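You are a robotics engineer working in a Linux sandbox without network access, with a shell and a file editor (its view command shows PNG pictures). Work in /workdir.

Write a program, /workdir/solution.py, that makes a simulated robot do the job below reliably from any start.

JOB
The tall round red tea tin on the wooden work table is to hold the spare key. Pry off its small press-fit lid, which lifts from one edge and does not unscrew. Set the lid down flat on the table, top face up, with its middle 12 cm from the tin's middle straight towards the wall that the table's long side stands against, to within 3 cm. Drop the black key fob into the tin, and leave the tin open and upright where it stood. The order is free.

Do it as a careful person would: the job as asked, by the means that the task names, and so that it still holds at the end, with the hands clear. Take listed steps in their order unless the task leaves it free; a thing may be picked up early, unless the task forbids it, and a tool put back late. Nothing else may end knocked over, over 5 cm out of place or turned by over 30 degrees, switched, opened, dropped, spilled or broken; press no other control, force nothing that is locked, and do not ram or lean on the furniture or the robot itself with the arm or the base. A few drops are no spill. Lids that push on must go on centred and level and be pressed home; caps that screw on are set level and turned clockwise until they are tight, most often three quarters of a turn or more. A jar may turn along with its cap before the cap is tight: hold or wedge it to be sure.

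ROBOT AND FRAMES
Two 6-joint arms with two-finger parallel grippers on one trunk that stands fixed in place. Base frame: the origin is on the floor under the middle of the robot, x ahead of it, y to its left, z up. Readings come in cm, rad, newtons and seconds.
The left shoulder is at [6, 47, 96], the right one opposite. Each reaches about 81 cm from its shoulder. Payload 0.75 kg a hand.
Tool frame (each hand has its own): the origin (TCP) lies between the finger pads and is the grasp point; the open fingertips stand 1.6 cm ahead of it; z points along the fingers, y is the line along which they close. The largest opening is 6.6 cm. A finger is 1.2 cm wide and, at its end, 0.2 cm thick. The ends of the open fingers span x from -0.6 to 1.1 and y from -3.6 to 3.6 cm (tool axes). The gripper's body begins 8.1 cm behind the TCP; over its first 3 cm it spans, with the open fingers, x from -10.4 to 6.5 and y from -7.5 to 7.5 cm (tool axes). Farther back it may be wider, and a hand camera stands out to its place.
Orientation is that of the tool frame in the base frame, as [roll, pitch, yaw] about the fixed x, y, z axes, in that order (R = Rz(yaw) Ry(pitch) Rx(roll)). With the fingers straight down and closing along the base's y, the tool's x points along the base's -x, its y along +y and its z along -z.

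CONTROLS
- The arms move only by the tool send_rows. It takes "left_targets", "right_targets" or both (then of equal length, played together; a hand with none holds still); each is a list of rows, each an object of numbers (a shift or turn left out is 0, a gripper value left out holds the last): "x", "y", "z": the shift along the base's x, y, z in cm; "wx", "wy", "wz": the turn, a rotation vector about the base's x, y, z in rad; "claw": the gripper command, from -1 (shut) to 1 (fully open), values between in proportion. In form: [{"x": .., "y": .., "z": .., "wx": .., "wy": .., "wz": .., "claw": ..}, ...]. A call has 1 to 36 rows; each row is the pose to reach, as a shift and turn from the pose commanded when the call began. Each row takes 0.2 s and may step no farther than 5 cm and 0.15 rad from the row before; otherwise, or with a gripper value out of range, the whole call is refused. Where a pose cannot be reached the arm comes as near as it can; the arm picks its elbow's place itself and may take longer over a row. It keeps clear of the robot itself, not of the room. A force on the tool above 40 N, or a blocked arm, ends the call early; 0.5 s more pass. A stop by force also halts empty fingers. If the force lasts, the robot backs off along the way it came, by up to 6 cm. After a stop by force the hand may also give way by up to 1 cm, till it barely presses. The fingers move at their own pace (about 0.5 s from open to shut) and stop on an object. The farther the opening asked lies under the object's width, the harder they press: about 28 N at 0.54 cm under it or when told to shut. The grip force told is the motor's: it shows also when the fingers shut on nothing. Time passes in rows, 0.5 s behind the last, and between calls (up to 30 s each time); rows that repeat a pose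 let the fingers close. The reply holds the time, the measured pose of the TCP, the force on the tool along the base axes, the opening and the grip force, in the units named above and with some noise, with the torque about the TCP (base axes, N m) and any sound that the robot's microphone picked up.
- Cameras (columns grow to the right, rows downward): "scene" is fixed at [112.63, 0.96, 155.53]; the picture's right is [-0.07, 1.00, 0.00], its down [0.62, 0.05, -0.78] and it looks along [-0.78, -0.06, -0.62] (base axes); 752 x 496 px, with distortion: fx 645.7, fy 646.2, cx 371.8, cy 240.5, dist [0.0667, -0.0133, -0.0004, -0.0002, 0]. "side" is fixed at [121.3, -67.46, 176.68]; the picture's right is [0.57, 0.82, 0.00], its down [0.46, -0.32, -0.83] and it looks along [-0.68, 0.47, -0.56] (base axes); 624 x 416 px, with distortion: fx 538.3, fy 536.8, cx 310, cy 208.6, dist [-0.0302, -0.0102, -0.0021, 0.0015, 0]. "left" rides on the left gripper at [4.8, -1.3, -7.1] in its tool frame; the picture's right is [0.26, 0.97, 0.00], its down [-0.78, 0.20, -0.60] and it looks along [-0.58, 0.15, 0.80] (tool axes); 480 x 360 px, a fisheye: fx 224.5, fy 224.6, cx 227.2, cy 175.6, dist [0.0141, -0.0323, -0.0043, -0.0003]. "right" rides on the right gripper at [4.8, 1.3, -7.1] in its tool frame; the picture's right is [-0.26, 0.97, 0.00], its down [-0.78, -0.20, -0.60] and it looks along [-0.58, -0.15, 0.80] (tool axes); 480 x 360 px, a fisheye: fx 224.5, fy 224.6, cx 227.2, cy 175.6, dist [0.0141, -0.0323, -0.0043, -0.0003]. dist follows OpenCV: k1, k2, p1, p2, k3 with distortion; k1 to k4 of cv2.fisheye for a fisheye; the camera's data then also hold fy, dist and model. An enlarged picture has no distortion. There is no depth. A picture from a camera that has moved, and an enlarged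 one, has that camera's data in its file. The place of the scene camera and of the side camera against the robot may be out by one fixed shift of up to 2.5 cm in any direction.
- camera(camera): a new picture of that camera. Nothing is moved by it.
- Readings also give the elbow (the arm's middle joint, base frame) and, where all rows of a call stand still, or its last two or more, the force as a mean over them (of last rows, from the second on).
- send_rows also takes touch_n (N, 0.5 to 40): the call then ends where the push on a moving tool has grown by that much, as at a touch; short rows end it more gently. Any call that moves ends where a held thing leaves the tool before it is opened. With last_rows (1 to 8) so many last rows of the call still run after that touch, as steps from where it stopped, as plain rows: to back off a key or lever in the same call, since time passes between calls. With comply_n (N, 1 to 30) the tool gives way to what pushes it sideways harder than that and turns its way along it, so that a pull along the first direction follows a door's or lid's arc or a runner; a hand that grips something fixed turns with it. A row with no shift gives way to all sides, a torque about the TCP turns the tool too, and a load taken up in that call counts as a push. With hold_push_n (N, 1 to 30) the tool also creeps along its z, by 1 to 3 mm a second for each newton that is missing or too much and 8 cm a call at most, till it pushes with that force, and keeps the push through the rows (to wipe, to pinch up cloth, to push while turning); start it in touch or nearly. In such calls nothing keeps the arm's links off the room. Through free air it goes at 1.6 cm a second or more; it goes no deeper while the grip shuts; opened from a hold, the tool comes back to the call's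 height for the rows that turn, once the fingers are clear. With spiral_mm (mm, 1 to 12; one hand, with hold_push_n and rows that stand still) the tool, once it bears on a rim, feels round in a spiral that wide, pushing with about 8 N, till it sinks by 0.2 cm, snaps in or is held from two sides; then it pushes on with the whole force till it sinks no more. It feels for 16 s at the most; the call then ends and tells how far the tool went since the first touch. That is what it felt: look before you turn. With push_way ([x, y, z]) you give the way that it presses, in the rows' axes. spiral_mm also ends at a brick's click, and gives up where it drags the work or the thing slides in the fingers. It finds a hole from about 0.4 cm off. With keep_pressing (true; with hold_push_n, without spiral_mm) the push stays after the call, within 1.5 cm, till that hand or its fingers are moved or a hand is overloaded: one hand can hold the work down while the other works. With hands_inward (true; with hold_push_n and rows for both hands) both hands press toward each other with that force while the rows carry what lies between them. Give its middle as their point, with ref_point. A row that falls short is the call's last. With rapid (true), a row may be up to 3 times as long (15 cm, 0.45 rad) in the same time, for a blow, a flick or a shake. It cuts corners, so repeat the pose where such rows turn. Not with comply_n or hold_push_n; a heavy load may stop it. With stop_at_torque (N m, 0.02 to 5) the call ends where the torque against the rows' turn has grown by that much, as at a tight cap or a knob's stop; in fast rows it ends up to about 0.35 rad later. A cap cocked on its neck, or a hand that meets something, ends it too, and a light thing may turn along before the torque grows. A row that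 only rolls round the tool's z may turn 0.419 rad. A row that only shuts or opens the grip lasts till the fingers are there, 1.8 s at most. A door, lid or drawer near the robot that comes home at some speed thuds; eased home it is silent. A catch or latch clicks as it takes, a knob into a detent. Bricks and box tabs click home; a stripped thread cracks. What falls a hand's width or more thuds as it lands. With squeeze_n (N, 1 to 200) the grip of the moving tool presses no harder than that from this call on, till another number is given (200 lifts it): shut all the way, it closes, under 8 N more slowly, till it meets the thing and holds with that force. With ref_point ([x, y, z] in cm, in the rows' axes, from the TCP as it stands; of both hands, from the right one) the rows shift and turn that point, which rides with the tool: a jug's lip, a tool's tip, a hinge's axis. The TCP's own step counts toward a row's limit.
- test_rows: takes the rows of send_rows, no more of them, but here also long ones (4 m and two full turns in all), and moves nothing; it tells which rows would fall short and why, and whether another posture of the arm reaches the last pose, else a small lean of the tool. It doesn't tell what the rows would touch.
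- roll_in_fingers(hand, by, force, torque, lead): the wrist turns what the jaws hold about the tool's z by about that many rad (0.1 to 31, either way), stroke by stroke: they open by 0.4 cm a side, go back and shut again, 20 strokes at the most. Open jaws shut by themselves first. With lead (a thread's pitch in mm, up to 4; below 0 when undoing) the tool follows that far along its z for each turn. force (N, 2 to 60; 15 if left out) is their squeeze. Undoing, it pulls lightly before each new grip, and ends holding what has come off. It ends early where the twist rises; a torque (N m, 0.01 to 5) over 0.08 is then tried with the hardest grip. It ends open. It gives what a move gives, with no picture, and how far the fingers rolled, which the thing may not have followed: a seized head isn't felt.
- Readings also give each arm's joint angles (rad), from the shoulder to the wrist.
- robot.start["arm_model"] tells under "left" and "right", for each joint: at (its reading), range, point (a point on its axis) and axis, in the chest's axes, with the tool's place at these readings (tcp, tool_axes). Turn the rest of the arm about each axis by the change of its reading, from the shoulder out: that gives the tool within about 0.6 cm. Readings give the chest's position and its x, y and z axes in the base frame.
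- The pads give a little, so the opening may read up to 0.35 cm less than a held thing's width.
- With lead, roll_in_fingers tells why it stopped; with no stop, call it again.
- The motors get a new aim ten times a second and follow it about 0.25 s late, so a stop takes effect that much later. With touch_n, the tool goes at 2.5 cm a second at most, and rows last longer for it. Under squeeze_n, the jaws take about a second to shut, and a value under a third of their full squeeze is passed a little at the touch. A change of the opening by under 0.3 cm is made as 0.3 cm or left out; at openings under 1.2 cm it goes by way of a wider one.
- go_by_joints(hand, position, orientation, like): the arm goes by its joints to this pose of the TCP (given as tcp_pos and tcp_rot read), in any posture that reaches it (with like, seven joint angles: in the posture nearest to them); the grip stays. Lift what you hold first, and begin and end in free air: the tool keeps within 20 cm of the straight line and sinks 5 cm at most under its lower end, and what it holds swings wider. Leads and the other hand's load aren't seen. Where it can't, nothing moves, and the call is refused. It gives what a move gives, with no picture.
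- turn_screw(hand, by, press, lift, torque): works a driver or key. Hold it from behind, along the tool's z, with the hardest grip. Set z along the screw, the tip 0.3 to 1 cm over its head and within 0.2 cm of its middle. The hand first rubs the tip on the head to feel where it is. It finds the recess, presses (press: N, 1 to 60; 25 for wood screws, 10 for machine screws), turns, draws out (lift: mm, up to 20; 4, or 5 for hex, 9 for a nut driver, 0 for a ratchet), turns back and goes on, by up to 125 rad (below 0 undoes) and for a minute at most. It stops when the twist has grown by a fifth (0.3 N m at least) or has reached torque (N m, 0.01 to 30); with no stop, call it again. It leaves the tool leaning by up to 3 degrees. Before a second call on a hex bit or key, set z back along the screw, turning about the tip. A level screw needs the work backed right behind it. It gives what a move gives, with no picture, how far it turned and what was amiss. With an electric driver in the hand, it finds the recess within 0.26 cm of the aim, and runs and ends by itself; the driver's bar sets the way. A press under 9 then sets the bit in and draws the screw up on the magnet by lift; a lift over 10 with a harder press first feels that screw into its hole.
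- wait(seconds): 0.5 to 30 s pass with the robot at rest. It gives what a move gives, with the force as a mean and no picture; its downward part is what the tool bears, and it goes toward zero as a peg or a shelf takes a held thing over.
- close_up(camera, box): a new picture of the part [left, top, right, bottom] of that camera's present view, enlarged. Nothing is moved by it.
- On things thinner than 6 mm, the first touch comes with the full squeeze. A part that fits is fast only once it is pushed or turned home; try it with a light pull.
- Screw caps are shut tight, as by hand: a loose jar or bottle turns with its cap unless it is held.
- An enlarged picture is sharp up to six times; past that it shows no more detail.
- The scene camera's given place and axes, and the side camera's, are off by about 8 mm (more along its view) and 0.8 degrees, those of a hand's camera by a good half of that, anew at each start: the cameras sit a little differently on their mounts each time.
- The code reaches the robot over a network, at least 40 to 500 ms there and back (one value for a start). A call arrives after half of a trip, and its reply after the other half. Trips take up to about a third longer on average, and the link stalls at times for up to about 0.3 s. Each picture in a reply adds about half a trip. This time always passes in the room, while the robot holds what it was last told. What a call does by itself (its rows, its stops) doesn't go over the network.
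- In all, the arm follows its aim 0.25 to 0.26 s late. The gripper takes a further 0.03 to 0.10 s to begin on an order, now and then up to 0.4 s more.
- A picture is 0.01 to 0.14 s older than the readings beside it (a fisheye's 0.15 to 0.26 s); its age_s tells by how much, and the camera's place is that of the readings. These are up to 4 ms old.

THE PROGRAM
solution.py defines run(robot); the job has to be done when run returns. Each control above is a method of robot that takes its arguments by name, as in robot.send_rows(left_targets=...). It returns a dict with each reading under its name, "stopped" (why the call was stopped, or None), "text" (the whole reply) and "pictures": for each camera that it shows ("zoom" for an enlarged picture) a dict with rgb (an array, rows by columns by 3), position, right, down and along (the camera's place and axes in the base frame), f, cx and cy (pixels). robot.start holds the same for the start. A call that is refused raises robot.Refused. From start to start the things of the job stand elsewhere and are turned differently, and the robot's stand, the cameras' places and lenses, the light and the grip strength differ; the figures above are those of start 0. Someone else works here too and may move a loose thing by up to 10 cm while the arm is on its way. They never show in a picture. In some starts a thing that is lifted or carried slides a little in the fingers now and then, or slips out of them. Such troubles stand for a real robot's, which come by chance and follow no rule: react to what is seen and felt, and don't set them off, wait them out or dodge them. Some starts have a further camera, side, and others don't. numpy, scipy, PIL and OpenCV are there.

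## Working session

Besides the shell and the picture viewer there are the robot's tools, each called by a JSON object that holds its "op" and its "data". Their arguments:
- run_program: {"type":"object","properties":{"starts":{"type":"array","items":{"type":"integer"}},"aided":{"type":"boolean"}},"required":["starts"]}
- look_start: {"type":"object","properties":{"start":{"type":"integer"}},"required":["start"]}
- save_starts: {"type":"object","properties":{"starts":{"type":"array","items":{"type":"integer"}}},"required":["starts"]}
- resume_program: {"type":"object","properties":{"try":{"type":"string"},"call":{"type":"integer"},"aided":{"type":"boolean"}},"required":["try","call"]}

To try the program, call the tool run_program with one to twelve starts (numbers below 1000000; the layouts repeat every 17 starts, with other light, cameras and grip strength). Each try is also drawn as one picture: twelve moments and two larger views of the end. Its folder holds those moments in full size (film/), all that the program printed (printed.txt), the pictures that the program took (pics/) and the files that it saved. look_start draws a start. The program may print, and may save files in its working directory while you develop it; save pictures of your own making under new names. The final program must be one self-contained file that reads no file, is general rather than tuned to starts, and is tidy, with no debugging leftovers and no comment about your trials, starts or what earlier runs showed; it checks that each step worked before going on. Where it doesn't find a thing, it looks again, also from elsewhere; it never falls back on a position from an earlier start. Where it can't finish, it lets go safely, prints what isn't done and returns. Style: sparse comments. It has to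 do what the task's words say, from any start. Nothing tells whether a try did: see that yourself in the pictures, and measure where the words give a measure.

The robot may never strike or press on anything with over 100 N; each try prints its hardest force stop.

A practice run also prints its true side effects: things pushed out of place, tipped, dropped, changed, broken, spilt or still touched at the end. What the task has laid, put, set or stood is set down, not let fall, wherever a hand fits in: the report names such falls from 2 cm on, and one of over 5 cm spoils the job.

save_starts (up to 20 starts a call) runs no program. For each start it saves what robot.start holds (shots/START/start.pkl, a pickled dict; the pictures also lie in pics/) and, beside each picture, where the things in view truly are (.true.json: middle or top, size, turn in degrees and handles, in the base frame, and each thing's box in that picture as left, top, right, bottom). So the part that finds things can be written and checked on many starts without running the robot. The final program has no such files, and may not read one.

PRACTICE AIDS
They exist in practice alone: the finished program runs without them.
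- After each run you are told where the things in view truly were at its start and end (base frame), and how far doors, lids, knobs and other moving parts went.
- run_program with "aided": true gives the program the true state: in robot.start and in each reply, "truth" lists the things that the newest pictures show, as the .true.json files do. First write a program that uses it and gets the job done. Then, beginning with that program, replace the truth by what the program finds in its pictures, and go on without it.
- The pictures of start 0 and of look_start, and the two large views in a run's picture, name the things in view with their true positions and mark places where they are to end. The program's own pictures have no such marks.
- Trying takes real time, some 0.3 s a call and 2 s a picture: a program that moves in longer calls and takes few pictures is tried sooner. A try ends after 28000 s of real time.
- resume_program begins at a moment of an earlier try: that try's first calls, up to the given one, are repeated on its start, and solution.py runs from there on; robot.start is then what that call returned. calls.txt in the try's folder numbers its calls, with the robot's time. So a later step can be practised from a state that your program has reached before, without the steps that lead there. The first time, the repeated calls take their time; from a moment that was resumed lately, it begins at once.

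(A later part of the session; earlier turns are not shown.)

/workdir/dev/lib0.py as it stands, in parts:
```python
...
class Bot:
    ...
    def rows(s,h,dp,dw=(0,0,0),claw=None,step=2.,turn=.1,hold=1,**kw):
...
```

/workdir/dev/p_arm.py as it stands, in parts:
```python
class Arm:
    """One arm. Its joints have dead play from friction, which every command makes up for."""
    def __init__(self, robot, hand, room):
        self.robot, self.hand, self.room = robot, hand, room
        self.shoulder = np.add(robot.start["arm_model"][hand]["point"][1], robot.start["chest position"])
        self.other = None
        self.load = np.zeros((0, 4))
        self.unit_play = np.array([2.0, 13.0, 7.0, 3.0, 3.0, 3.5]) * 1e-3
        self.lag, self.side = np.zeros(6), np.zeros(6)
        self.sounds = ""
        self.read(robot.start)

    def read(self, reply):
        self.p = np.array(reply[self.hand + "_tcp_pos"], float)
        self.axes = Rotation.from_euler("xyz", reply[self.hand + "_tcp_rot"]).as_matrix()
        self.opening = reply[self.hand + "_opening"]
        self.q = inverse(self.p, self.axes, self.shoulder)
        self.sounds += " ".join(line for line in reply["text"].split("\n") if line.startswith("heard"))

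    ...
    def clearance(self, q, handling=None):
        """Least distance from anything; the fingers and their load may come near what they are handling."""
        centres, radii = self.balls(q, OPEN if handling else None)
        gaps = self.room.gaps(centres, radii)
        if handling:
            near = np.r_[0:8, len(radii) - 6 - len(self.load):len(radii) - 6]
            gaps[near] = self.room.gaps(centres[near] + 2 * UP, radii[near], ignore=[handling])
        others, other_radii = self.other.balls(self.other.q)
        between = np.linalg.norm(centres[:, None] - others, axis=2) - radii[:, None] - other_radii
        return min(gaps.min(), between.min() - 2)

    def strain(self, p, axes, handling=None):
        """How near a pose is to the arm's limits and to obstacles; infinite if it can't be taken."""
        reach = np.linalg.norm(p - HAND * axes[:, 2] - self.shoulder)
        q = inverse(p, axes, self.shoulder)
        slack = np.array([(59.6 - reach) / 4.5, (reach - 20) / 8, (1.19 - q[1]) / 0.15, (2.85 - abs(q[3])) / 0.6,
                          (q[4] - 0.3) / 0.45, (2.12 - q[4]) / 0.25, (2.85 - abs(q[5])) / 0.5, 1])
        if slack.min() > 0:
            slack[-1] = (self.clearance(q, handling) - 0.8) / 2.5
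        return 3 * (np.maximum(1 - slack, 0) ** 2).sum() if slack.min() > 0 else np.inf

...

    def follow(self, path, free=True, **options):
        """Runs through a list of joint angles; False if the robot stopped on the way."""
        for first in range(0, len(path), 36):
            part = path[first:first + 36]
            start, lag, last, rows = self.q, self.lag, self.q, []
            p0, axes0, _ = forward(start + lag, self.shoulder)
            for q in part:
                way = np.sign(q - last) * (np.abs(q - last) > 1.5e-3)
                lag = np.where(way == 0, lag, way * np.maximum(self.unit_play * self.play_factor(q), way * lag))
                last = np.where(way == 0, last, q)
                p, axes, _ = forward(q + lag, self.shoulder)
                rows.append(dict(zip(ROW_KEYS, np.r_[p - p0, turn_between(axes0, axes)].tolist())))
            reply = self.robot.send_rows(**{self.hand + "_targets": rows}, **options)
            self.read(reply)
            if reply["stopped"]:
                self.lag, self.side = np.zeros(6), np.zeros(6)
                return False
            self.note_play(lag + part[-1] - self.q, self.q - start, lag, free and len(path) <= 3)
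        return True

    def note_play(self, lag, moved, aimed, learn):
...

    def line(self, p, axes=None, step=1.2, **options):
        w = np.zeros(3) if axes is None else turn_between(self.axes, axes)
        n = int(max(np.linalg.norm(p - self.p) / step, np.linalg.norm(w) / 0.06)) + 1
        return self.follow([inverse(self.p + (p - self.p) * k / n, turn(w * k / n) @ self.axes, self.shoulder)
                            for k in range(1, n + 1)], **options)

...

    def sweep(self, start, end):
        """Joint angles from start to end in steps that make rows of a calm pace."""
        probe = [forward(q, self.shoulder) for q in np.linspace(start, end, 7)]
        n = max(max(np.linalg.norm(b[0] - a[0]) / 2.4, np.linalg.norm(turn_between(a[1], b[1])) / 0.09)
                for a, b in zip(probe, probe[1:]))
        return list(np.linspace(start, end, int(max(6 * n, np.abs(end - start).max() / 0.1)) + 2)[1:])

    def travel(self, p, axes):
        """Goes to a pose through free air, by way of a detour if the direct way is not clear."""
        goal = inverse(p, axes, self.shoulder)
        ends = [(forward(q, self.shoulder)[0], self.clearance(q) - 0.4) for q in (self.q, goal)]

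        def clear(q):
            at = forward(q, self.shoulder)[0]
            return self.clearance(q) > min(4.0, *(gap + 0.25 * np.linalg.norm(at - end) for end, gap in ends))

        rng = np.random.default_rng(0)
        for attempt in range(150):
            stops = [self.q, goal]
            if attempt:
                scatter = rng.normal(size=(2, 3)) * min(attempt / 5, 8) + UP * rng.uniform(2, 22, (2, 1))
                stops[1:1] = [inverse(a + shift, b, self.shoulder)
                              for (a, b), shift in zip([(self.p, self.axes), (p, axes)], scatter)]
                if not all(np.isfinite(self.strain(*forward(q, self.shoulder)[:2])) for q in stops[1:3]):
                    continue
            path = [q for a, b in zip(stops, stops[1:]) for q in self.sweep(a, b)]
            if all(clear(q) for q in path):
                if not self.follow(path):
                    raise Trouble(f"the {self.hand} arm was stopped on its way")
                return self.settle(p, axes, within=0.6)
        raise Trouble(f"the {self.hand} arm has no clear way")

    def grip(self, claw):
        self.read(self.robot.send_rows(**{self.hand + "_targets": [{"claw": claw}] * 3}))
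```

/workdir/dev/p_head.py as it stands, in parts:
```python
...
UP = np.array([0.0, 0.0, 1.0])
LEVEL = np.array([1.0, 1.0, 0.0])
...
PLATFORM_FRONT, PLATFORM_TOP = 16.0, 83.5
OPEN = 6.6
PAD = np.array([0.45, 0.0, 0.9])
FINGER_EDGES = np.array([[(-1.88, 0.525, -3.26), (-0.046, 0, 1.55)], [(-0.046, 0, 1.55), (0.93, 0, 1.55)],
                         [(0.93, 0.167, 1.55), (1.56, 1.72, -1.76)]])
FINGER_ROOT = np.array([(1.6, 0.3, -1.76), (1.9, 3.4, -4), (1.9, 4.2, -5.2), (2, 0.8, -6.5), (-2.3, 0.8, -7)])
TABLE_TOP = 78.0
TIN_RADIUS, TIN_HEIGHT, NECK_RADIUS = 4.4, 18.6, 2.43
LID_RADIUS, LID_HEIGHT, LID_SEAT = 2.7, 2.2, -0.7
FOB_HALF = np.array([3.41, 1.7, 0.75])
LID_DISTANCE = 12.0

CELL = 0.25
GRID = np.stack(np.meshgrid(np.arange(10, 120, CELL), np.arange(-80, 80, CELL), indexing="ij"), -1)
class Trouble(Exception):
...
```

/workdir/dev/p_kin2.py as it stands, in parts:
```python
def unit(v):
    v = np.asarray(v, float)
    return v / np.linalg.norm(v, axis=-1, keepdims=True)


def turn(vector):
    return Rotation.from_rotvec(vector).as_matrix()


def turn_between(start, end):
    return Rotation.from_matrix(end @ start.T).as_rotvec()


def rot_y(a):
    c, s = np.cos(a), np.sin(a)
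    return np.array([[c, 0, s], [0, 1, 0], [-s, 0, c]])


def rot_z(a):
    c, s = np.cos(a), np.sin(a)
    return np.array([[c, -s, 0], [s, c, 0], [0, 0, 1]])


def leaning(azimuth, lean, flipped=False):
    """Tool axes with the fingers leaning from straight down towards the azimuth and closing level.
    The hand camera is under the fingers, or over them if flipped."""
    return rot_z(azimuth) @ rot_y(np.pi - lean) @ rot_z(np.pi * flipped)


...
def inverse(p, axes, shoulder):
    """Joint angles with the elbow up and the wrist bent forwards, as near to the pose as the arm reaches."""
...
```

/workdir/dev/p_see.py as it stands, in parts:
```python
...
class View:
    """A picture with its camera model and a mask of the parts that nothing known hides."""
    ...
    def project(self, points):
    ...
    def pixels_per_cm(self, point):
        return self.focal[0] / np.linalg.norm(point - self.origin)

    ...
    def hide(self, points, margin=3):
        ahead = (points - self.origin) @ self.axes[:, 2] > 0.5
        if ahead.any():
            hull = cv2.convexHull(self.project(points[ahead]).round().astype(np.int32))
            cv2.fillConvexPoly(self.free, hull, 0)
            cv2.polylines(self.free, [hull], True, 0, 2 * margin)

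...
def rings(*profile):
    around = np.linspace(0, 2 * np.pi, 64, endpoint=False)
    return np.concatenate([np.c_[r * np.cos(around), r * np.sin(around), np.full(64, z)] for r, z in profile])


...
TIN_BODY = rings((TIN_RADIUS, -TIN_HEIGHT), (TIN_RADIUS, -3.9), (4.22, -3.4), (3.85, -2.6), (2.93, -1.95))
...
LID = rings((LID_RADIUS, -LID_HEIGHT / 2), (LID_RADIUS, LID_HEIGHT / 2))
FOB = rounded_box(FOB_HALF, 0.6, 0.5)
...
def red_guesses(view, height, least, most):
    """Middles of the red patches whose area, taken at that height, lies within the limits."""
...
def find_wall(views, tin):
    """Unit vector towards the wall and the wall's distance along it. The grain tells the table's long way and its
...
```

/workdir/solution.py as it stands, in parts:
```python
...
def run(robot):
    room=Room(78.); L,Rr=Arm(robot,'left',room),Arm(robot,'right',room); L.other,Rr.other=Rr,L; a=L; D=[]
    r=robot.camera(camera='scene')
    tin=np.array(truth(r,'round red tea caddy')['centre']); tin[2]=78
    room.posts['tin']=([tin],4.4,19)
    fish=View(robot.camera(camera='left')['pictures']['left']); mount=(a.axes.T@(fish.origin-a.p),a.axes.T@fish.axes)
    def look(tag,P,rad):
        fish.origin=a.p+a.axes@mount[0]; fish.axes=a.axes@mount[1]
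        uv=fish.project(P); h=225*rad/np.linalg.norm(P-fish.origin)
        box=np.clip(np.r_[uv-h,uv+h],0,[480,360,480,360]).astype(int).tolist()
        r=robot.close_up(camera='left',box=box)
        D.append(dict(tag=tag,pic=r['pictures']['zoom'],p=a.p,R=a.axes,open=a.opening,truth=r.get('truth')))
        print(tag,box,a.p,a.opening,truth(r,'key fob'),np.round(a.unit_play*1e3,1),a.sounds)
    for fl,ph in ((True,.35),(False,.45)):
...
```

```bash
cd /workdir/dev; cat > p_room2.py <<'E'
def hand_balls(opening):
    """Balls (x, y, z, radius) that cover a hand, in tool axes; the first eight are the fingers."""
    finger = [(0.45, 0.1, 1.05, 0.55), (0.3, 0.6, -0.6, 1.1), (0.2, 1.2, -2.8, 1.9), (0.2, 1.6, -5.5, 2.6)]
    balls = [(x, side * (y + opening / 2), z, r) for x, y, z, r in finger for side in (-1, 1)]
    balls += [(0, y, -9.3, 3.0) for y in (-5.5, -2.75, 0, 2.75, 5.5)]
    balls += [(5.0, y, -8.3, 1.9) for y in (-1.3, 1.3)]
    balls += [(-4.5, 0, -11.5, 2.5), (-8.3, -1, -11.3, 2.9), (-8.3, 1, -11.3, 2.9)]
    balls += [(0, 0, z, 3.8) for z in (-13.5, -17, -20.5)]
    return np.array(balls)


class Room:
    """What the arms have to keep clear of: the table, the robot's platform, the wall and the things, as posts."""

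    def __init__(self):
        self.wall = None
        self.posts = {}

    def gaps(self, centres, radii, ignore=None):
        x, z = centres[:, 0], centres[:, 2]
        gaps = [z - TABLE_TOP, np.hypot(np.maximum(x - PLATFORM_FRONT, 0), np.maximum(z - PLATFORM_TOP, 0)) - 1]
        if self.wall is not None:
            gaps.append(self.wall[1] - centres @ self.wall[0])
        for name, (places, radius, height) in self.posts.items():
            if name != ignore:
                side = np.linalg.norm(centres[:, None, :2] - np.atleast_2d(places)[:, :2], axis=2).min(1) - radius
                gaps.append(np.hypot(np.maximum(side, 0), np.maximum(z - TABLE_TOP - height, 0)))
        return np.min(gaps, axis=0) - radii


E
python3 - <<'E'
s=open('p_arm.py').read()
s=s.replace('''        self.other = None
''','''        self.home = self.shoulder + [24, 0, 20], leaning(0, 0)
        self.other = None
''')
s=s.replace("ignore=[handling]","ignore=handling")
s=s.replace('''            if reply["stopped"]:
                self.lag, self.side = np.zeros(6), np.zeros(6)
                return False
''','''            if reply["stopped"]:
                self.lag, self.side = np.zeros(6), np.zeros(6)
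                raise Trouble(f"the {self.hand} arm stopped: {reply['stopped']}")
''')
s=s.replace('''        """Runs through a list of joint angles; False if the robot stopped on the way."""
''','')
s=s.replace('''free and len(path) <= 3)
        return True
''','''free and len(path) <= 3)
''')
s=s.replace("def follow(self, path, free=True, **options):","def follow(self, path, free=True):").replace("rows}, **options)","rows})")
a=s.index("    def line("); b=s.index("    def sweep(")
s=s[:a]+'''    def line(self, p, axes=None, step=1.2, free=True):
        w = np.zeros(3) if axes is None else turn_between(self.axes, axes)
        n = int(max(np.linalg.norm(p - self.p) / step, np.linalg.norm(w) / 0.06)) + 1
        self.follow([inverse(self.p + (p - self.p) * k / n, turn(w * k / n) @ self.axes, self.shoulder)
                     for k in range(1, n + 1)], free)

    def settle(self, p, axes, within=0.12):
        for _ in range(7):
            if np.linalg.norm(p - self.p) < within and np.linalg.norm(turn_between(self.axes, axes)) < 0.02:
                return
            self.line(p, axes)
        if np.linalg.norm(p - self.p) > within + 0.4:
            raise Trouble(f"the {self.hand} hand does not get to its place")

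'''+s[b:]
s=s.replace('''                if not self.follow(path):
                    raise Trouble(f"the {self.hand} arm was stopped on its way")
''','''                self.follow(path)
''')
s+='''class Camera:
    """A fixed camera, or that of the given arm. Its views have the robot masked out."""

    def __init__(self, robot, name, arms, arm=None):
        self.robot, self.name, self.arms, self.arm = robot, name, arms, arm
        self.shift = np.zeros(3)
        self.lens = self.mount = None

    def prepare(self):
        """Learns the lens. A hand camera sits a little off its told place, and the fingertips show by how much."""
        arm, lens = self.arm, View(self.robot.camera(camera=self.name)["pictures"][self.name])
        if arm:
            fingers = fit(lens, lens.dark, partial(finger_edges, opening=arm.opening), arm.p, arm.axes, 1.8, [1e-4] * 3)
            if fingers.match < 0.5:
                raise Trouble(f"the {self.name} camera does not show its fingers")
            self.shift = (arm.p - fingers.place) @ arm.axes
            self.mount = (lens.origin - arm.p) @ arm.axes, arm.axes.T @ lens.axes
        self.lens = lens

    def view(self, point=None, radius=None):
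        """The whole picture, or a close-up of what lies within the radius round the point."""
        arm = self.arm
        if self.lens is None:
            self.prepare()
        if arm:
            self.lens.origin, self.lens.axes = arm.p + arm.axes @ self.mount[0], arm.axes @ self.mount[1]
        shift = arm.axes @ self.shift if arm else self.shift
        if point is None:
            view = View(self.robot.camera(camera=self.name)["pictures"][self.name])
        else:
            half = np.clip(radius * self.lens.pixels_per_cm(point - shift), 30, 150)
            middle = np.clip(self.lens.project(point - shift), half / 2, self.lens.size - half / 2)
            box = np.clip([middle - half, middle + half], 0, self.lens.size).astype(int).ravel().tolist()
            view = View(self.robot.close_up(camera=self.name, box=box)["pictures"]["zoom"])
        view.origin += shift
        self.mask(view)
        return view

    def mask(self, view):
        for arm in self.arms:
            if arm is self.arm:
                finger = np.r_[FINGER_EDGES.reshape(-1, 3), FINGER_ROOT] + [0, arm.opening / 2, 0]
                for side in (1, -1):
                    view.hide(arm.p + finger * [1, side, 1] @ arm.axes.T)
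            else:
                for centre, radius in zip(*arm.balls(arm.q)):
                    view.hide(centre + rings((radius + 0.5, 0))[::4] @ view.axes.T)


'''
open('p_arm2.py','w').write(s)
E
cat > p_job.py <<'E'
Thing = namedtuple("Thing", "name cue edges radius turns")
CLOSED_TIN = Thing("tin", "red", partial(tin_edges, closed=True), 7, (0.06, 0.06, 0.001))
OPEN_TIN = Thing("tin", "red", partial(tin_edges, closed=False), 7, (0.06, 0.06, 0.001))
LOOSE_LID = Thing("lid", "red", lid_edges, 4, (0.06, 0.06, 0.001))
LYING_FOB = Thing("fob", "dark", fob_edges, 5, (0.06, 0.06, 0.1))
HELD_FOB = Thing("fob", "dark", partial(fob_edges, held=True), 5, (0.06, 0.25, 0.05))


def measure(view, thing, near, reach, turns=None):
    return fit(view, getattr(view, thing.cue), thing.edges, near[0], near[1], reach, turns or thing.turns)


def track(view, thing, near, reach):
    seen = measure(view, thing, near, reach)
    if seen.match < 0.6 or seen.doubt > 0.4:
        raise Trouble(f"the {thing.name} is not where it was")
    return seen


def grip_pose(place, frame, way, depth):
    """Tool pose for a way (azimuth, lean, flipped) of gripping, with the fingertips that deep under the place."""
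    axes = leaning(*way)
    lowest = (FINGER_EDGES[1] @ axes[2]).min()
    return place - frame @ (axes @ PAD * LEVEL + (lowest + depth) * UP), frame @ axes


def tilt_of(axes):
    return turn(np.cross(UP, axes[:, 2]))


def cheapest(options):
    """The option of least cost, or None. Each is (first cost, function that gives the further cost and the rest)."""
    best, least = None, np.inf
    for cost, complete in sorted(options, key=lambda option: option[0]):
        if cost >= least:
            break
        further, option = complete()
        if cost + further < least:
            best, least = option, cost + further
    return best


class Job:
    AZIMUTHS = np.arange(-12, 12) * np.pi / 12

    def __init__(self, robot):
        self.room = Room()
        self.arms = left, right = [Arm(robot, hand, self.room) for hand in ("left", "right")]
        left.other, right.other = right, left
        for arm in self.arms:
            arm.camera = Camera(robot, arm.hand, self.arms, arm)
        self.fixed = [Camera(robot, name, self.arms) for name in ("scene", "side") if name in robot.start["pictures"]]
        self.tin = self.lid = self.fob = self.tin_by_hand = None
        self.opened = self.dropped = False
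        self.lid_moves = 0

    # Looking around

    def outlooks(self):
        """Cameras with their views: first those at hand, then the hands' cameras from above the table."""
        for camera in self.fixed:
            if camera not in self.views:
                self.views[camera] = camera.view()
            yield camera, self.views[camera]
        self.park()
        for (x, inwards), arm in product([(45, 20), (45, 40), (62, 25)], self.arms):
            target = np.array([x, arm.shoulder[1] - np.sign(arm.shoulder[1]) * inwards, TABLE_TOP])
            way = unit((target - arm.shoulder) * LEVEL)
            pose = target - 14 * way + 30 * UP, leaning(np.arctan2(way[1], way[0]), 0)
            if np.isfinite(arm.strain(*pose)):
                arm.other.park()
                arm.travel(*pose)
                yield arm.camera, arm.camera.view()

    def find(self, thing, guesses, patience=np.inf):
        for count, (camera, view) in enumerate(self.outlooks()):
            for guess in guesses(view)[:4]:
                close = camera.view(guess[0], thing.radius + 5)
                if thing.name != "tin":
                    self.hide_tin(close)
                loose = 0.06 if camera.arm else 0.015
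                seen = measure(close, thing, guess, [5, 5, 3 if camera.arm else 0.5], (loose, loose, thing.turns[2]))
                if seen.match > 0.7 and seen.doubt < 0.6:
                    return seen, camera
            if count + 1 >= patience:
                break
        return None, None

    def hide_tin(self, view):
        view.hide(self.tin + np.r_[TIN_BODY, LID + LID_SEAT * UP])
        return view

    def survey(self):
        self.views = {}
        self.room.posts = {}
        seen, camera = self.find(OPEN_TIN if self.opened else CLOSED_TIN, lambda view: [
            (place + 7.6 * UP, axes) for place, axes in red_guesses(view, TABLE_TOP + 11, 60, 600)])
        if seen is None:
            raise Trouble("the tin is not to be seen standing on the table")
        self.tin = seen.place
        if self.tin_by_hand is not None and not camera.arm and np.linalg.norm(self.tin_by_hand - seen.place) < 4.5:
            error = (self.tin_by_hand - seen.place) * LEVEL
            camera.shift += error
            self.views[camera].origin += error
            self.tin = self.tin + error
        self.tin_by_hand = None
        self.room.posts["tin"] = self.tin, TIN_RADIUS, 19
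        if self.room.wall is None:
            views = [self.views.setdefault(camera, camera.view()) for camera in self.fixed]
            self.room.wall = find_wall(views + [arm.camera.view() for arm in self.arms], self.tin)
        if self.opened:
            self.lid, _ = self.find(LOOSE_LID, lambda view: red_guesses(self.hide_tin(view), TABLE_TOP + 1.1, 8, 70))
        self.fob, _ = self.find(LYING_FOB, fob_guesses, len(self.fixed) if self.dropped else np.inf)
        if self.lid:
            self.room.posts["lid"] = self.lid.place, LID_RADIUS, LID_HEIGHT
        if self.fob:
            self.room.posts["fob"] = self.fob.place + np.outer([-2, 0, 2], self.fob.axes[:, 0]), 1.8, 1.5

    def park(self):
        for arm in sorted(self.arms, key=lambda arm: -np.linalg.norm(arm.p - arm.home[0])):
            arm.park()

    def lid_goal(self):
        return (self.tin + LID_DISTANCE * self.room.wall[0]) * LEVEL + (TABLE_TOP + LID_HEIGHT / 2) * UP

    # Gripping

    def take(self, arm, thing, seen, pose_for, width):
        """Closes in on a thing under the eye of the hand camera and grips it. Returns its last sighting."""
        p, axes = pose_for(seen)
        arm.travel(p - 9 * axes[:, 2], axes)
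        seen = track(arm.camera.view(seen[0], thing.radius + 4), thing, seen, 4.5)
        for standoff, within in ((3.5, 0.5), (0, 0.2)):
            for _ in range(4):
                p, axes = pose_for(seen)
                if np.isinf(arm.strain(p, axes, thing.name, allowance=0.7)):
                    raise Trouble(f"the {thing.name} cannot be taken this way")
                way = (p - standoff * axes[:, 2] - arm.p) @ tilt_of(seen.axes)
                if np.linalg.norm(way) < within:
                    break
                arm.settle(arm.p + way, axes, within * 0.7)
                seen = track(arm.camera.view(seen.place, thing.radius), thing, seen, 1.5)
        arm.grip(-1)
        if abs(arm.opening - width) > 0.5:
            raise Trouble(f"the fingers have missed the {thing.name}")
        return seen

    # The lid

    def lid_landing(self, arm, goal, lean, flipped):
        """Cost and tool pose of the best way to lay the held lid at the goal."""
        poses = [grip_pose(goal, np.eye(3), (azimuth, lean, flipped), LID_GRIP) for azimuth in self.AZIMUTHS]
        costs = [arm.strain(p, axes, "lid") for p, axes in poses]
        costs = [cost + arm.strain(p + 10 * UP, axes, "lid") if np.isfinite(cost) else cost
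                 for cost, (p, axes) in zip(costs, poses)]
        return costs, poses

    def plan_lid(self, place, handling, goal):
        best, least = None, np.inf
        for arm, lean, flipped in product(self.arms, (0, 0.2, 0.35, 0.5, 0.65, 0.8), (False, True)):
            if lean ** 2 + 0.2 * flipped >= least:
                continue
            costs, landings = self.lid_landing(arm, goal, lean, flipped)
            if np.isinf(min(costs)):
                continue
            for azimuth in self.AZIMUTHS:
                p, axes = grip_pose(place, np.eye(3), (azimuth, lean, flipped), LID_GRIP)
                cost = lean ** 2 + 0.2 * flipped + arm.strain(p, axes, handling)
                if cost < least:
                    cost += arm.strain(p + 4 * UP, axes, handling) + arm.strain(p - 9 * axes[:, 2], axes) / 2
                    start = inverse(p, axes, arm.shoulder)
                    totals = [cost + c + 0.03 * np.abs(inverse(*landing, arm.shoulder) - start).sum()
                              for c, landing in zip(costs, landings)]
                    if min(totals) < least:
                        best, least = (arm, (azimuth, lean, flipped), self.AZIMUTHS[np.argmin(totals)]), min(totals)
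        if best is None:
            raise Trouble("neither arm can take the lid to its place")
        return best

    def open_tin(self):
        arm, way, last_azimuth = self.plan_lid(self.tin + LID_SEAT * UP, "tin", self.lid_goal())
        tin = self.take(arm, CLOSED_TIN, (self.tin, np.eye(3)),
                        lambda seen: grip_pose(seen[0] + LID_SEAT * seen[1][:, 2], seen[1], way, LID_GRIP), 5.3)
        self.tin = self.tin_by_hand = tin.place
        self.room.posts["tin"] = self.tin, TIN_RADIUS, 19
        lid = (tin.place + LID_SEAT * tin.axes[:, 2] - arm.p) @ arm.axes
        self.pry(arm, tin)
        self.opened = True
        arm.load = np.array([[*lid, 3.0]])
        self.lay_lid(arm, self.lid_goal(), (last_azimuth, *way[1:]), tin.place[2] - TIN_HEIGHT)

    def pry(self, arm, tin):
        """Bears down on one edge of the gripped lid, which keeps the tin standing, and lifts the other edge."""
        p, axes = arm.p, arm.axes
        across = unit(axes[:, 1] * LEVEL)
        sides = sorted((1, -1), key=lambda side: arm.strain(p, turn(0.2 * side * np.cross(across, UP)) @ axes, "tin"))
        arm.sounds = ""
        for side, press in zip(sides * 2, (0.7, 1.0, 1.3, 1.6)):
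            pivot = p + (axes @ PAD) * LEVEL - side * LID_RADIUS * across - 1.5 * UP
            arm.line(arm.p - press * UP, step=0.4, free=False)
            for _ in range(5):
                tip = turn(0.045 * side * np.cross(across, UP))
                arm.line(pivot + tip @ (arm.p - pivot), tip @ arm.axes, free=False)
                if "pop" in arm.sounds:
                    break
            if "pop" in arm.sounds:
                break
            arm.line(p, axes, step=0.4, free=False)
        arm.line(arm.p + (press + 0.8) * UP, step=0.4, free=False)
        arm.settle(p + 3 * UP, axes, 0.4)

    def lay_lid(self, arm, goal, way, table):
        p, axes = grip_pose(goal * LEVEL + (table + LID_HEIGHT / 2) * UP, np.eye(3), way, LID_GRIP)
        arm.travel(p + 5 * UP, axes)
        arm.settle(p + 1.6 * UP, axes, 0.3)
        arm.touch_down(3.5)
        arm.release()
        arm.line(arm.p + 6 * UP)

    def move_lid(self):
        arm, way, last_azimuth = self.plan_lid(self.lid.place, "lid", self.lid_goal())
        self.lid_moves += 1
        lid = self.take(arm, LOOSE_LID, self.lid, lambda seen: grip_pose(seen[0], seen[1], way, LID_GRIP), 5.3)
        del self.room.posts["lid"]
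        arm.load = np.array([[*(lid.place - arm.p) @ arm.axes, 3.0]])
        arm.line(arm.p + 4 * UP)
        self.lay_lid(arm, self.lid_goal(), (last_azimuth, *way[1:]), lid.place[2] - LID_HEIGHT / 2)

    # The fob

    def fob_grip(self, seen, way):
        """The fob is taken behind its middle; the end towards which the fingers lean goes in first."""
        return grip_pose(seen[0] - FOB_GRIP[0] * np.cos(way[0]) * seen[1][:, 0], seen[1], way, FOB_GRIP[1])

    def plan_insertion(self, arm, tip, lead):
        """Cost and tool axes for lowering the fob into the mouth; its tip and the way it points are in tool axes."""
        best = np.inf, None
        upright = rot_y(np.pi - np.arctan2(lead[0], lead[2]))
        for azimuth, slant in product(self.AZIMUTHS, (0, -0.15, 0.15)):
            axes = rot_z(azimuth) @ rot_y(slant) @ upright
            p = self.tin - axes @ tip
            cost = 25 * slant ** 2 + arm.strain(p - FOB_DEPTH * UP, axes, "tin")
            if cost < best[0]:
                cost += arm.strain(p + 5 * UP, axes, "tin") + 0.02 * np.abs(inverse(p, axes, arm.shoulder)[3:]).sum()
                best = min(best, (cost, axes), key=lambda option: option[0])
        return best

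    def plan_fob(self):
        best, least = None, np.inf
        for arm, azimuth, lean, flipped in product(self.arms, (0, np.pi), (0.1, 0.2, 0.3, 0.4, 0.5), (True, False)):
            p, axes = self.fob_grip(self.fob, (azimuth, lean, flipped))
            cost = arm.strain(p, axes, "fob") + 3 * (lean - 0.3) ** 2
            if cost < least:
                lead = np.cos(azimuth) * self.fob.axes[:, 0]
                cost += arm.strain(p - 9 * axes[:, 2], axes) / 2
                cost += self.plan_insertion(arm, (self.fob.place + FOB_HALF[0] * lead - p) @ axes, lead @ axes)[0]
            if cost < least:
                best, least = (arm, (azimuth, lean, flipped)), cost
        return best

    def drop_fob(self):
        plan = self.plan_fob()
        if plan is None:
            raise Trouble("neither arm can take the fob to the tin")
        arm, way = plan
        fob = self.take(arm, LYING_FOB, self.fob, partial(self.fob_grip, way=way), 3.3)
        del self.room.posts["fob"]
        held = (fob.place - arm.p) @ arm.axes * [1, 0, 1], arm.axes.T @ fob.axes @ rot_z(way[0])

        def look_at_fob(view):
            seen = track(view, HELD_FOB, (arm.p + arm.axes @ held[0], arm.axes @ held[1]), 1.5)
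            view.hide(seen.place + FOB @ seen.axes.T)
            return (seen.place - arm.p) @ arm.axes, arm.axes.T @ seen.axes

        arm.line(arm.p + 4 * UP)
        held = look_at_fob(arm.camera.view(arm.p + arm.axes @ held[0], 6))
        arm.load = np.array([[*held[0] + x * held[1][:, 0], 1.8] for x in (-4.5, -2, 0, 2, 4.5)])
        _, axes = self.plan_insertion(arm, held[0] + FOB_HALF[0] * held[1][:, 0], held[1][:, 0])
        if axes is None:
            raise Trouble("the fob cannot be brought over the tin")
        arm.travel(self.tin + 4.5 * UP - axes @ (held[0] + FOB_HALF[0] * held[1][:, 0]), axes)
        tin, reach = (self.tin, np.eye(3)), 3.5
        for height in (3.4, 0.6, -FOB_DEPTH):
            for _ in range(5):
                view = arm.camera.view(0.6 * tin[0] + 0.4 * (arm.p + arm.axes @ held[0]), 7)
                held = look_at_fob(view)
                tin, reach = track(view, OPEN_TIN, tin, reach), 1.5
                lead = arm.axes @ held[1][:, 0] @ tin.axes
                tip = (arm.p + arm.axes @ (held[0] + FOB_HALF[0] * held[1][:, 0]) - tin.place) @ tin.axes
                miss = (tip - lead * (tip[2] + FOB_DEPTH / 2) / lead[2]) * LEVEL
                if np.linalg.norm(miss) < 0.25:
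                    break
                arm.settle(arm.p - miss, arm.axes)
            else:
                raise Trouble("the fob does not line up with the tin's mouth")
            arm.settle(arm.p - miss + lead * (height - tip[2]) / lead[2], arm.axes, 0.15)
        self.tin_by_hand = tin.place
        arm.release()
        self.dropped = True
        arm.line(arm.p + 4 * UP)

    # The whole job

    def undone(self):
        if not self.opened:
            return [("the tin is not open", self.open_tin), ("the fob is not in the tin", None)]
        steps = []
        if self.fob or not self.dropped:
            steps.append(("the fob is not in the tin", self.fob and self.drop_fob))
        if not self.lid or np.linalg.norm((self.lid.place - self.lid_goal()) * LEVEL) > 1.9 + 0.4 * self.lid_moves:
            steps.append(("the lid is not at its place", self.lid and self.move_lid))
        return steps

    def work(self):
        for _ in range(12):
            try:
                self.park()
                self.survey()
                step = next((step for _, step in self.undone() if step), None)
                if step is None:
                    break
                step()
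            except Trouble as trouble:
                print("Trying again:", trouble)
        self.park()
        print("Not done: " + "; ".join(text for text, _ in self.undone()) if self.undone() else "Done.")


def run(robot):
    Job(robot).work()
E
python3 - <<'E'
s=open('p_arm2.py').read()
s=s.replace('''def strain(self, p, axes, handling=None):''','''def strain(self, p, axes, handling=None, allowance=0.0):''')
s=s.replace("(59.6 - reach) / 4.5","(59.6 + allowance - reach) / 4.5").replace("(self.clearance(q, handling) - 0.8) / 2.5","(self.clearance(q, handling) - 0.8 + allowance) / 2.5")
s=s.replace("        self.other = None\n","        self.other = self.camera = None\n")
s=s.replace('''class Camera:''','''XX''').replace('''[{"claw": claw}] * 3}))


XX''','''[{"claw": claw}] * 3}))

    def touch_down(self, most):
        """Lowers the hand in small steps until it stops following them."""
        moves = []
        while len(moves) * 0.35 < most and (len(moves) < 3 or sum(moves[-2:]) > 0.25):
            height = self.p[2]
            self.line(self.p - 0.35 * UP, free=False)
            moves.append(height - self.p[2])
        self.line(self.p + 0.1 * UP, free=False)

    def release(self):
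        self.grip(1)
        self.load = np.zeros((0, 4))

    def park(self):
        if self.opening < OPEN - 0.3:
            self.release()
        if np.linalg.norm(self.p - self.home[0]) > 3:
            self.travel(*self.home)


class Camera:''')
open('p_arm2.py','w').write(s)
s=open('p_head.py').read()
s=s.replace("LID_DISTANCE = 12.0\n","LID_DISTANCE = 12.0\nLID_GRIP, FOB_GRIP, FOB_DEPTH = 0.6, (1.0, 0.45), 2.0\n")
open('p_head.py','w').write(s)
E
cat > tail.py <<'E'


# ---- dev logging ----
import time as _time, sys as _sys
np.set_printoptions(precision=2, suppress=True, linewidth=220)
_log = open("log.txt", "w")
_state = {"t": 0, "n": 0, "truth": {}}
def L(*a):
    print("%4d %6.1f" % (_state["n"], _state["t"]), *a, file=_log, flush=True)
def _tr():
    return " ".join("%s%s y%d t%d" % (k, v["centre"], v["yaw"], v["tilt"]) for k, v in _state["truth"].items())
class _Spy:
    def __init__(s, r):
        s._r = r; s.start = r.start; s.Refused = r.Refused
    def __getattr__(s, k):
        f = getattr(s._r, k)
        def g(**kw):
            r = f(**kw); _state["n"] += 1; _state["t"] = r.get("time", _state["t"])
            for t in r.get("truth") or []:
                n = {"round red tea caddy": "T", "round red tea caddy lid": "L", "key fob": "F"}.get(t["name"])
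                if n: _state["truth"][n] = t
            if k == "send_rows":
                h = "left" if "left_targets" in kw else "right"; rows = kw[h + "_targets"]
                L("  rows", h[0], len(rows), np.array([rows[-1].get(c, 0) for c in "xyz"]), rows[-1].get("claw", ""), "->", np.array(r[h + "_tcp_pos"]), np.array(r[h + "_tcp_rot"]),
                  "F", np.round(r[h + "_wrist_force"]), "o", r[h + "_opening"], r["stopped"] or "", *[l for l in r["text"].split("\n") if l.startswith("heard")], _tr() if _sys._getframe(3).f_code.co_name in ("pry", "touch_down") else "")
            else:
                L("  pic", k, kw, _tr())
            return r
        return g
_fit0 = fit
def fit(view, cue, edges, place, axes, reach, turns):
    s = _fit0(view, cue, edges, place, axes, reach, turns)
    name = getattr(edges, "func", edges).__name__
    L("  fit", name, s.place, "moved", s.place - place, "up", s.axes[:, 2], "x", s.axes[:, 0], "m %.2f d %.2f" % (s.match, s.doubt))
    im = (255 * (view.rgb[:, :, ::-1] / 255.) ** .6).astype(np.uint8).copy(); im[view.free == 0] = im[view.free == 0] * .8 + [30, 0, 0]
    for p, n in edges(view, s.place, s.axes):
        for u in view.project(s.place + p @ s.axes.T)[::2]:
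            if np.abs(u).max() < 5000: cv2.circle(im, tuple(np.round(u).astype(int).tolist()), 1, (0, 255, 0), -1)
    cv2.imwrite("fit%03d_%s_%02d.jpg" % (_state["n"], name[:3], int(s.match * 99)), im, [cv2.IMWRITE_JPEG_QUALITY, 80])
    return s
def _wrap(cls, name):
    f = getattr(cls, name)
    def g(self, *a, **k):
        L(name); t = _time.process_time()
        try:
            r = f(self, *a, **k)
        except Trouble as e:
            L(name, "TROUBLE", e); raise
        if name.startswith("plan"): L(name, "->", r and (r[0].hand, np.array(r[1], float), r[2:]), "%.1fs" % (_time.process_time() - t))
        if name == "survey": L("survey -> tin", self.tin, "lid", self.lid and self.lid.place, "goal", self.lid_goal(), "fob", self.fob and self.fob.place, "wall", self.room.wall)
        return r
    setattr(cls, name, g)
for _n in DEV_WRAP.split():
    if hasattr(Job, _n): _wrap(Job, _n)
def run(robot):
    Job(_Spy(robot)).work()
E
cat > build.sh <<'E'
#!/bin/bash
cd /workdir/dev
cat p_head.py p_kin2.py p_see.py p_room2.py p_arm2.py p_job.py > clean.py
if [ "$1" = final ]; then cp clean.py ../solution.py; else
(cat clean.py; echo 'DEV_WRAP="survey open_tin pry lay_lid move_lid drop_fob plan_lid plan_fob take flip_lid shift_fob"'; cat tail.py; [ -n "$1" ] && cat $1) > ../solution.py; fi
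python3 -m pyflakes clean.py 2>/dev/null; python3 -c "import ast;ast.parse(open('/workdir/solution.py').read())"; wc -l clean.py
E
chmod +x build.sh; ./build.sh
```

```text
928 clean.py
```

{"op": "run_program", "data": {"starts": [2], "aided": true}}

```text
start 2: the program ran to its end; ended at 172 s after 159 calls; force stops 0; side effects: none; picture: runs/010_start2/film.png
truly, at the start (base frame, cm): round red tea caddy middle [42.1, 12.1, 87.3], turned -180.0 degrees; round red tea caddy lid middle [42.1, 12.1, 95.9], turned -180.0 degrees; work table top [100.0, 35.5, 78.0], turned -180.0 degrees; key fob middle [34.8, -3.0, 78.7], turned 172.0 degrees; round caddy top [42.1, 12.1, 78.4], turned -180.0 degrees
truly, at the end (base frame, cm): round red tea caddy middle [43.3, 11.4, 87.3], turned -175.0 degrees; round red tea caddy lid middle [43.9, 24.1, 79.1], turned 171.0 degrees; work table top [100.0, 35.5, 78.0], turned -180.0 degrees; key fob middle [42.5, 12.9, 82.7], turned 116.0 degrees; round caddy top [43.3, 11.4, 78.4], turned -175.0 degrees
truly, parts that move: bristles turns from -50 (shut) to 50 (open) degrees: -0.9 at the start, -0.9 to -0.9 on the way, -0.9 at the end; bristles turns from -50 (shut) to 50 (open) degrees: 0 at the start, 0 to 0 on the way, 0 at the end; bristles turns from -50 (shut) to 50 (open) degrees: -0.9 at the start, -0.9 to -0.9 on the way, -0.9 at the end; left work table drawer slides from 0 (shut) to 330 (open) mm: 0 at the start, 0 to 0 on the way, 0 at the end; bristles turns from -50 (shut) to 50 (open) degrees: 0 at the start, 0 to 0 on the way, 0 at the end; bristles turns from -50 (shut) to 50 (open) degrees: -0.9 at the start, -0.9 to -0.9 on the way, -0.9 at the end; bristles turns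 from -50 (shut) to 50 (open) degrees: 0 at the start, 0 to 0 on the way, 0 at the end; bristles turns from -50 (shut) to 50 (open) degrees: -0.9 at the start, -0.9 to -0.9 on the way, -0.9 at the end
Trying again: neither arm can take the fob to the tin
Done.
```

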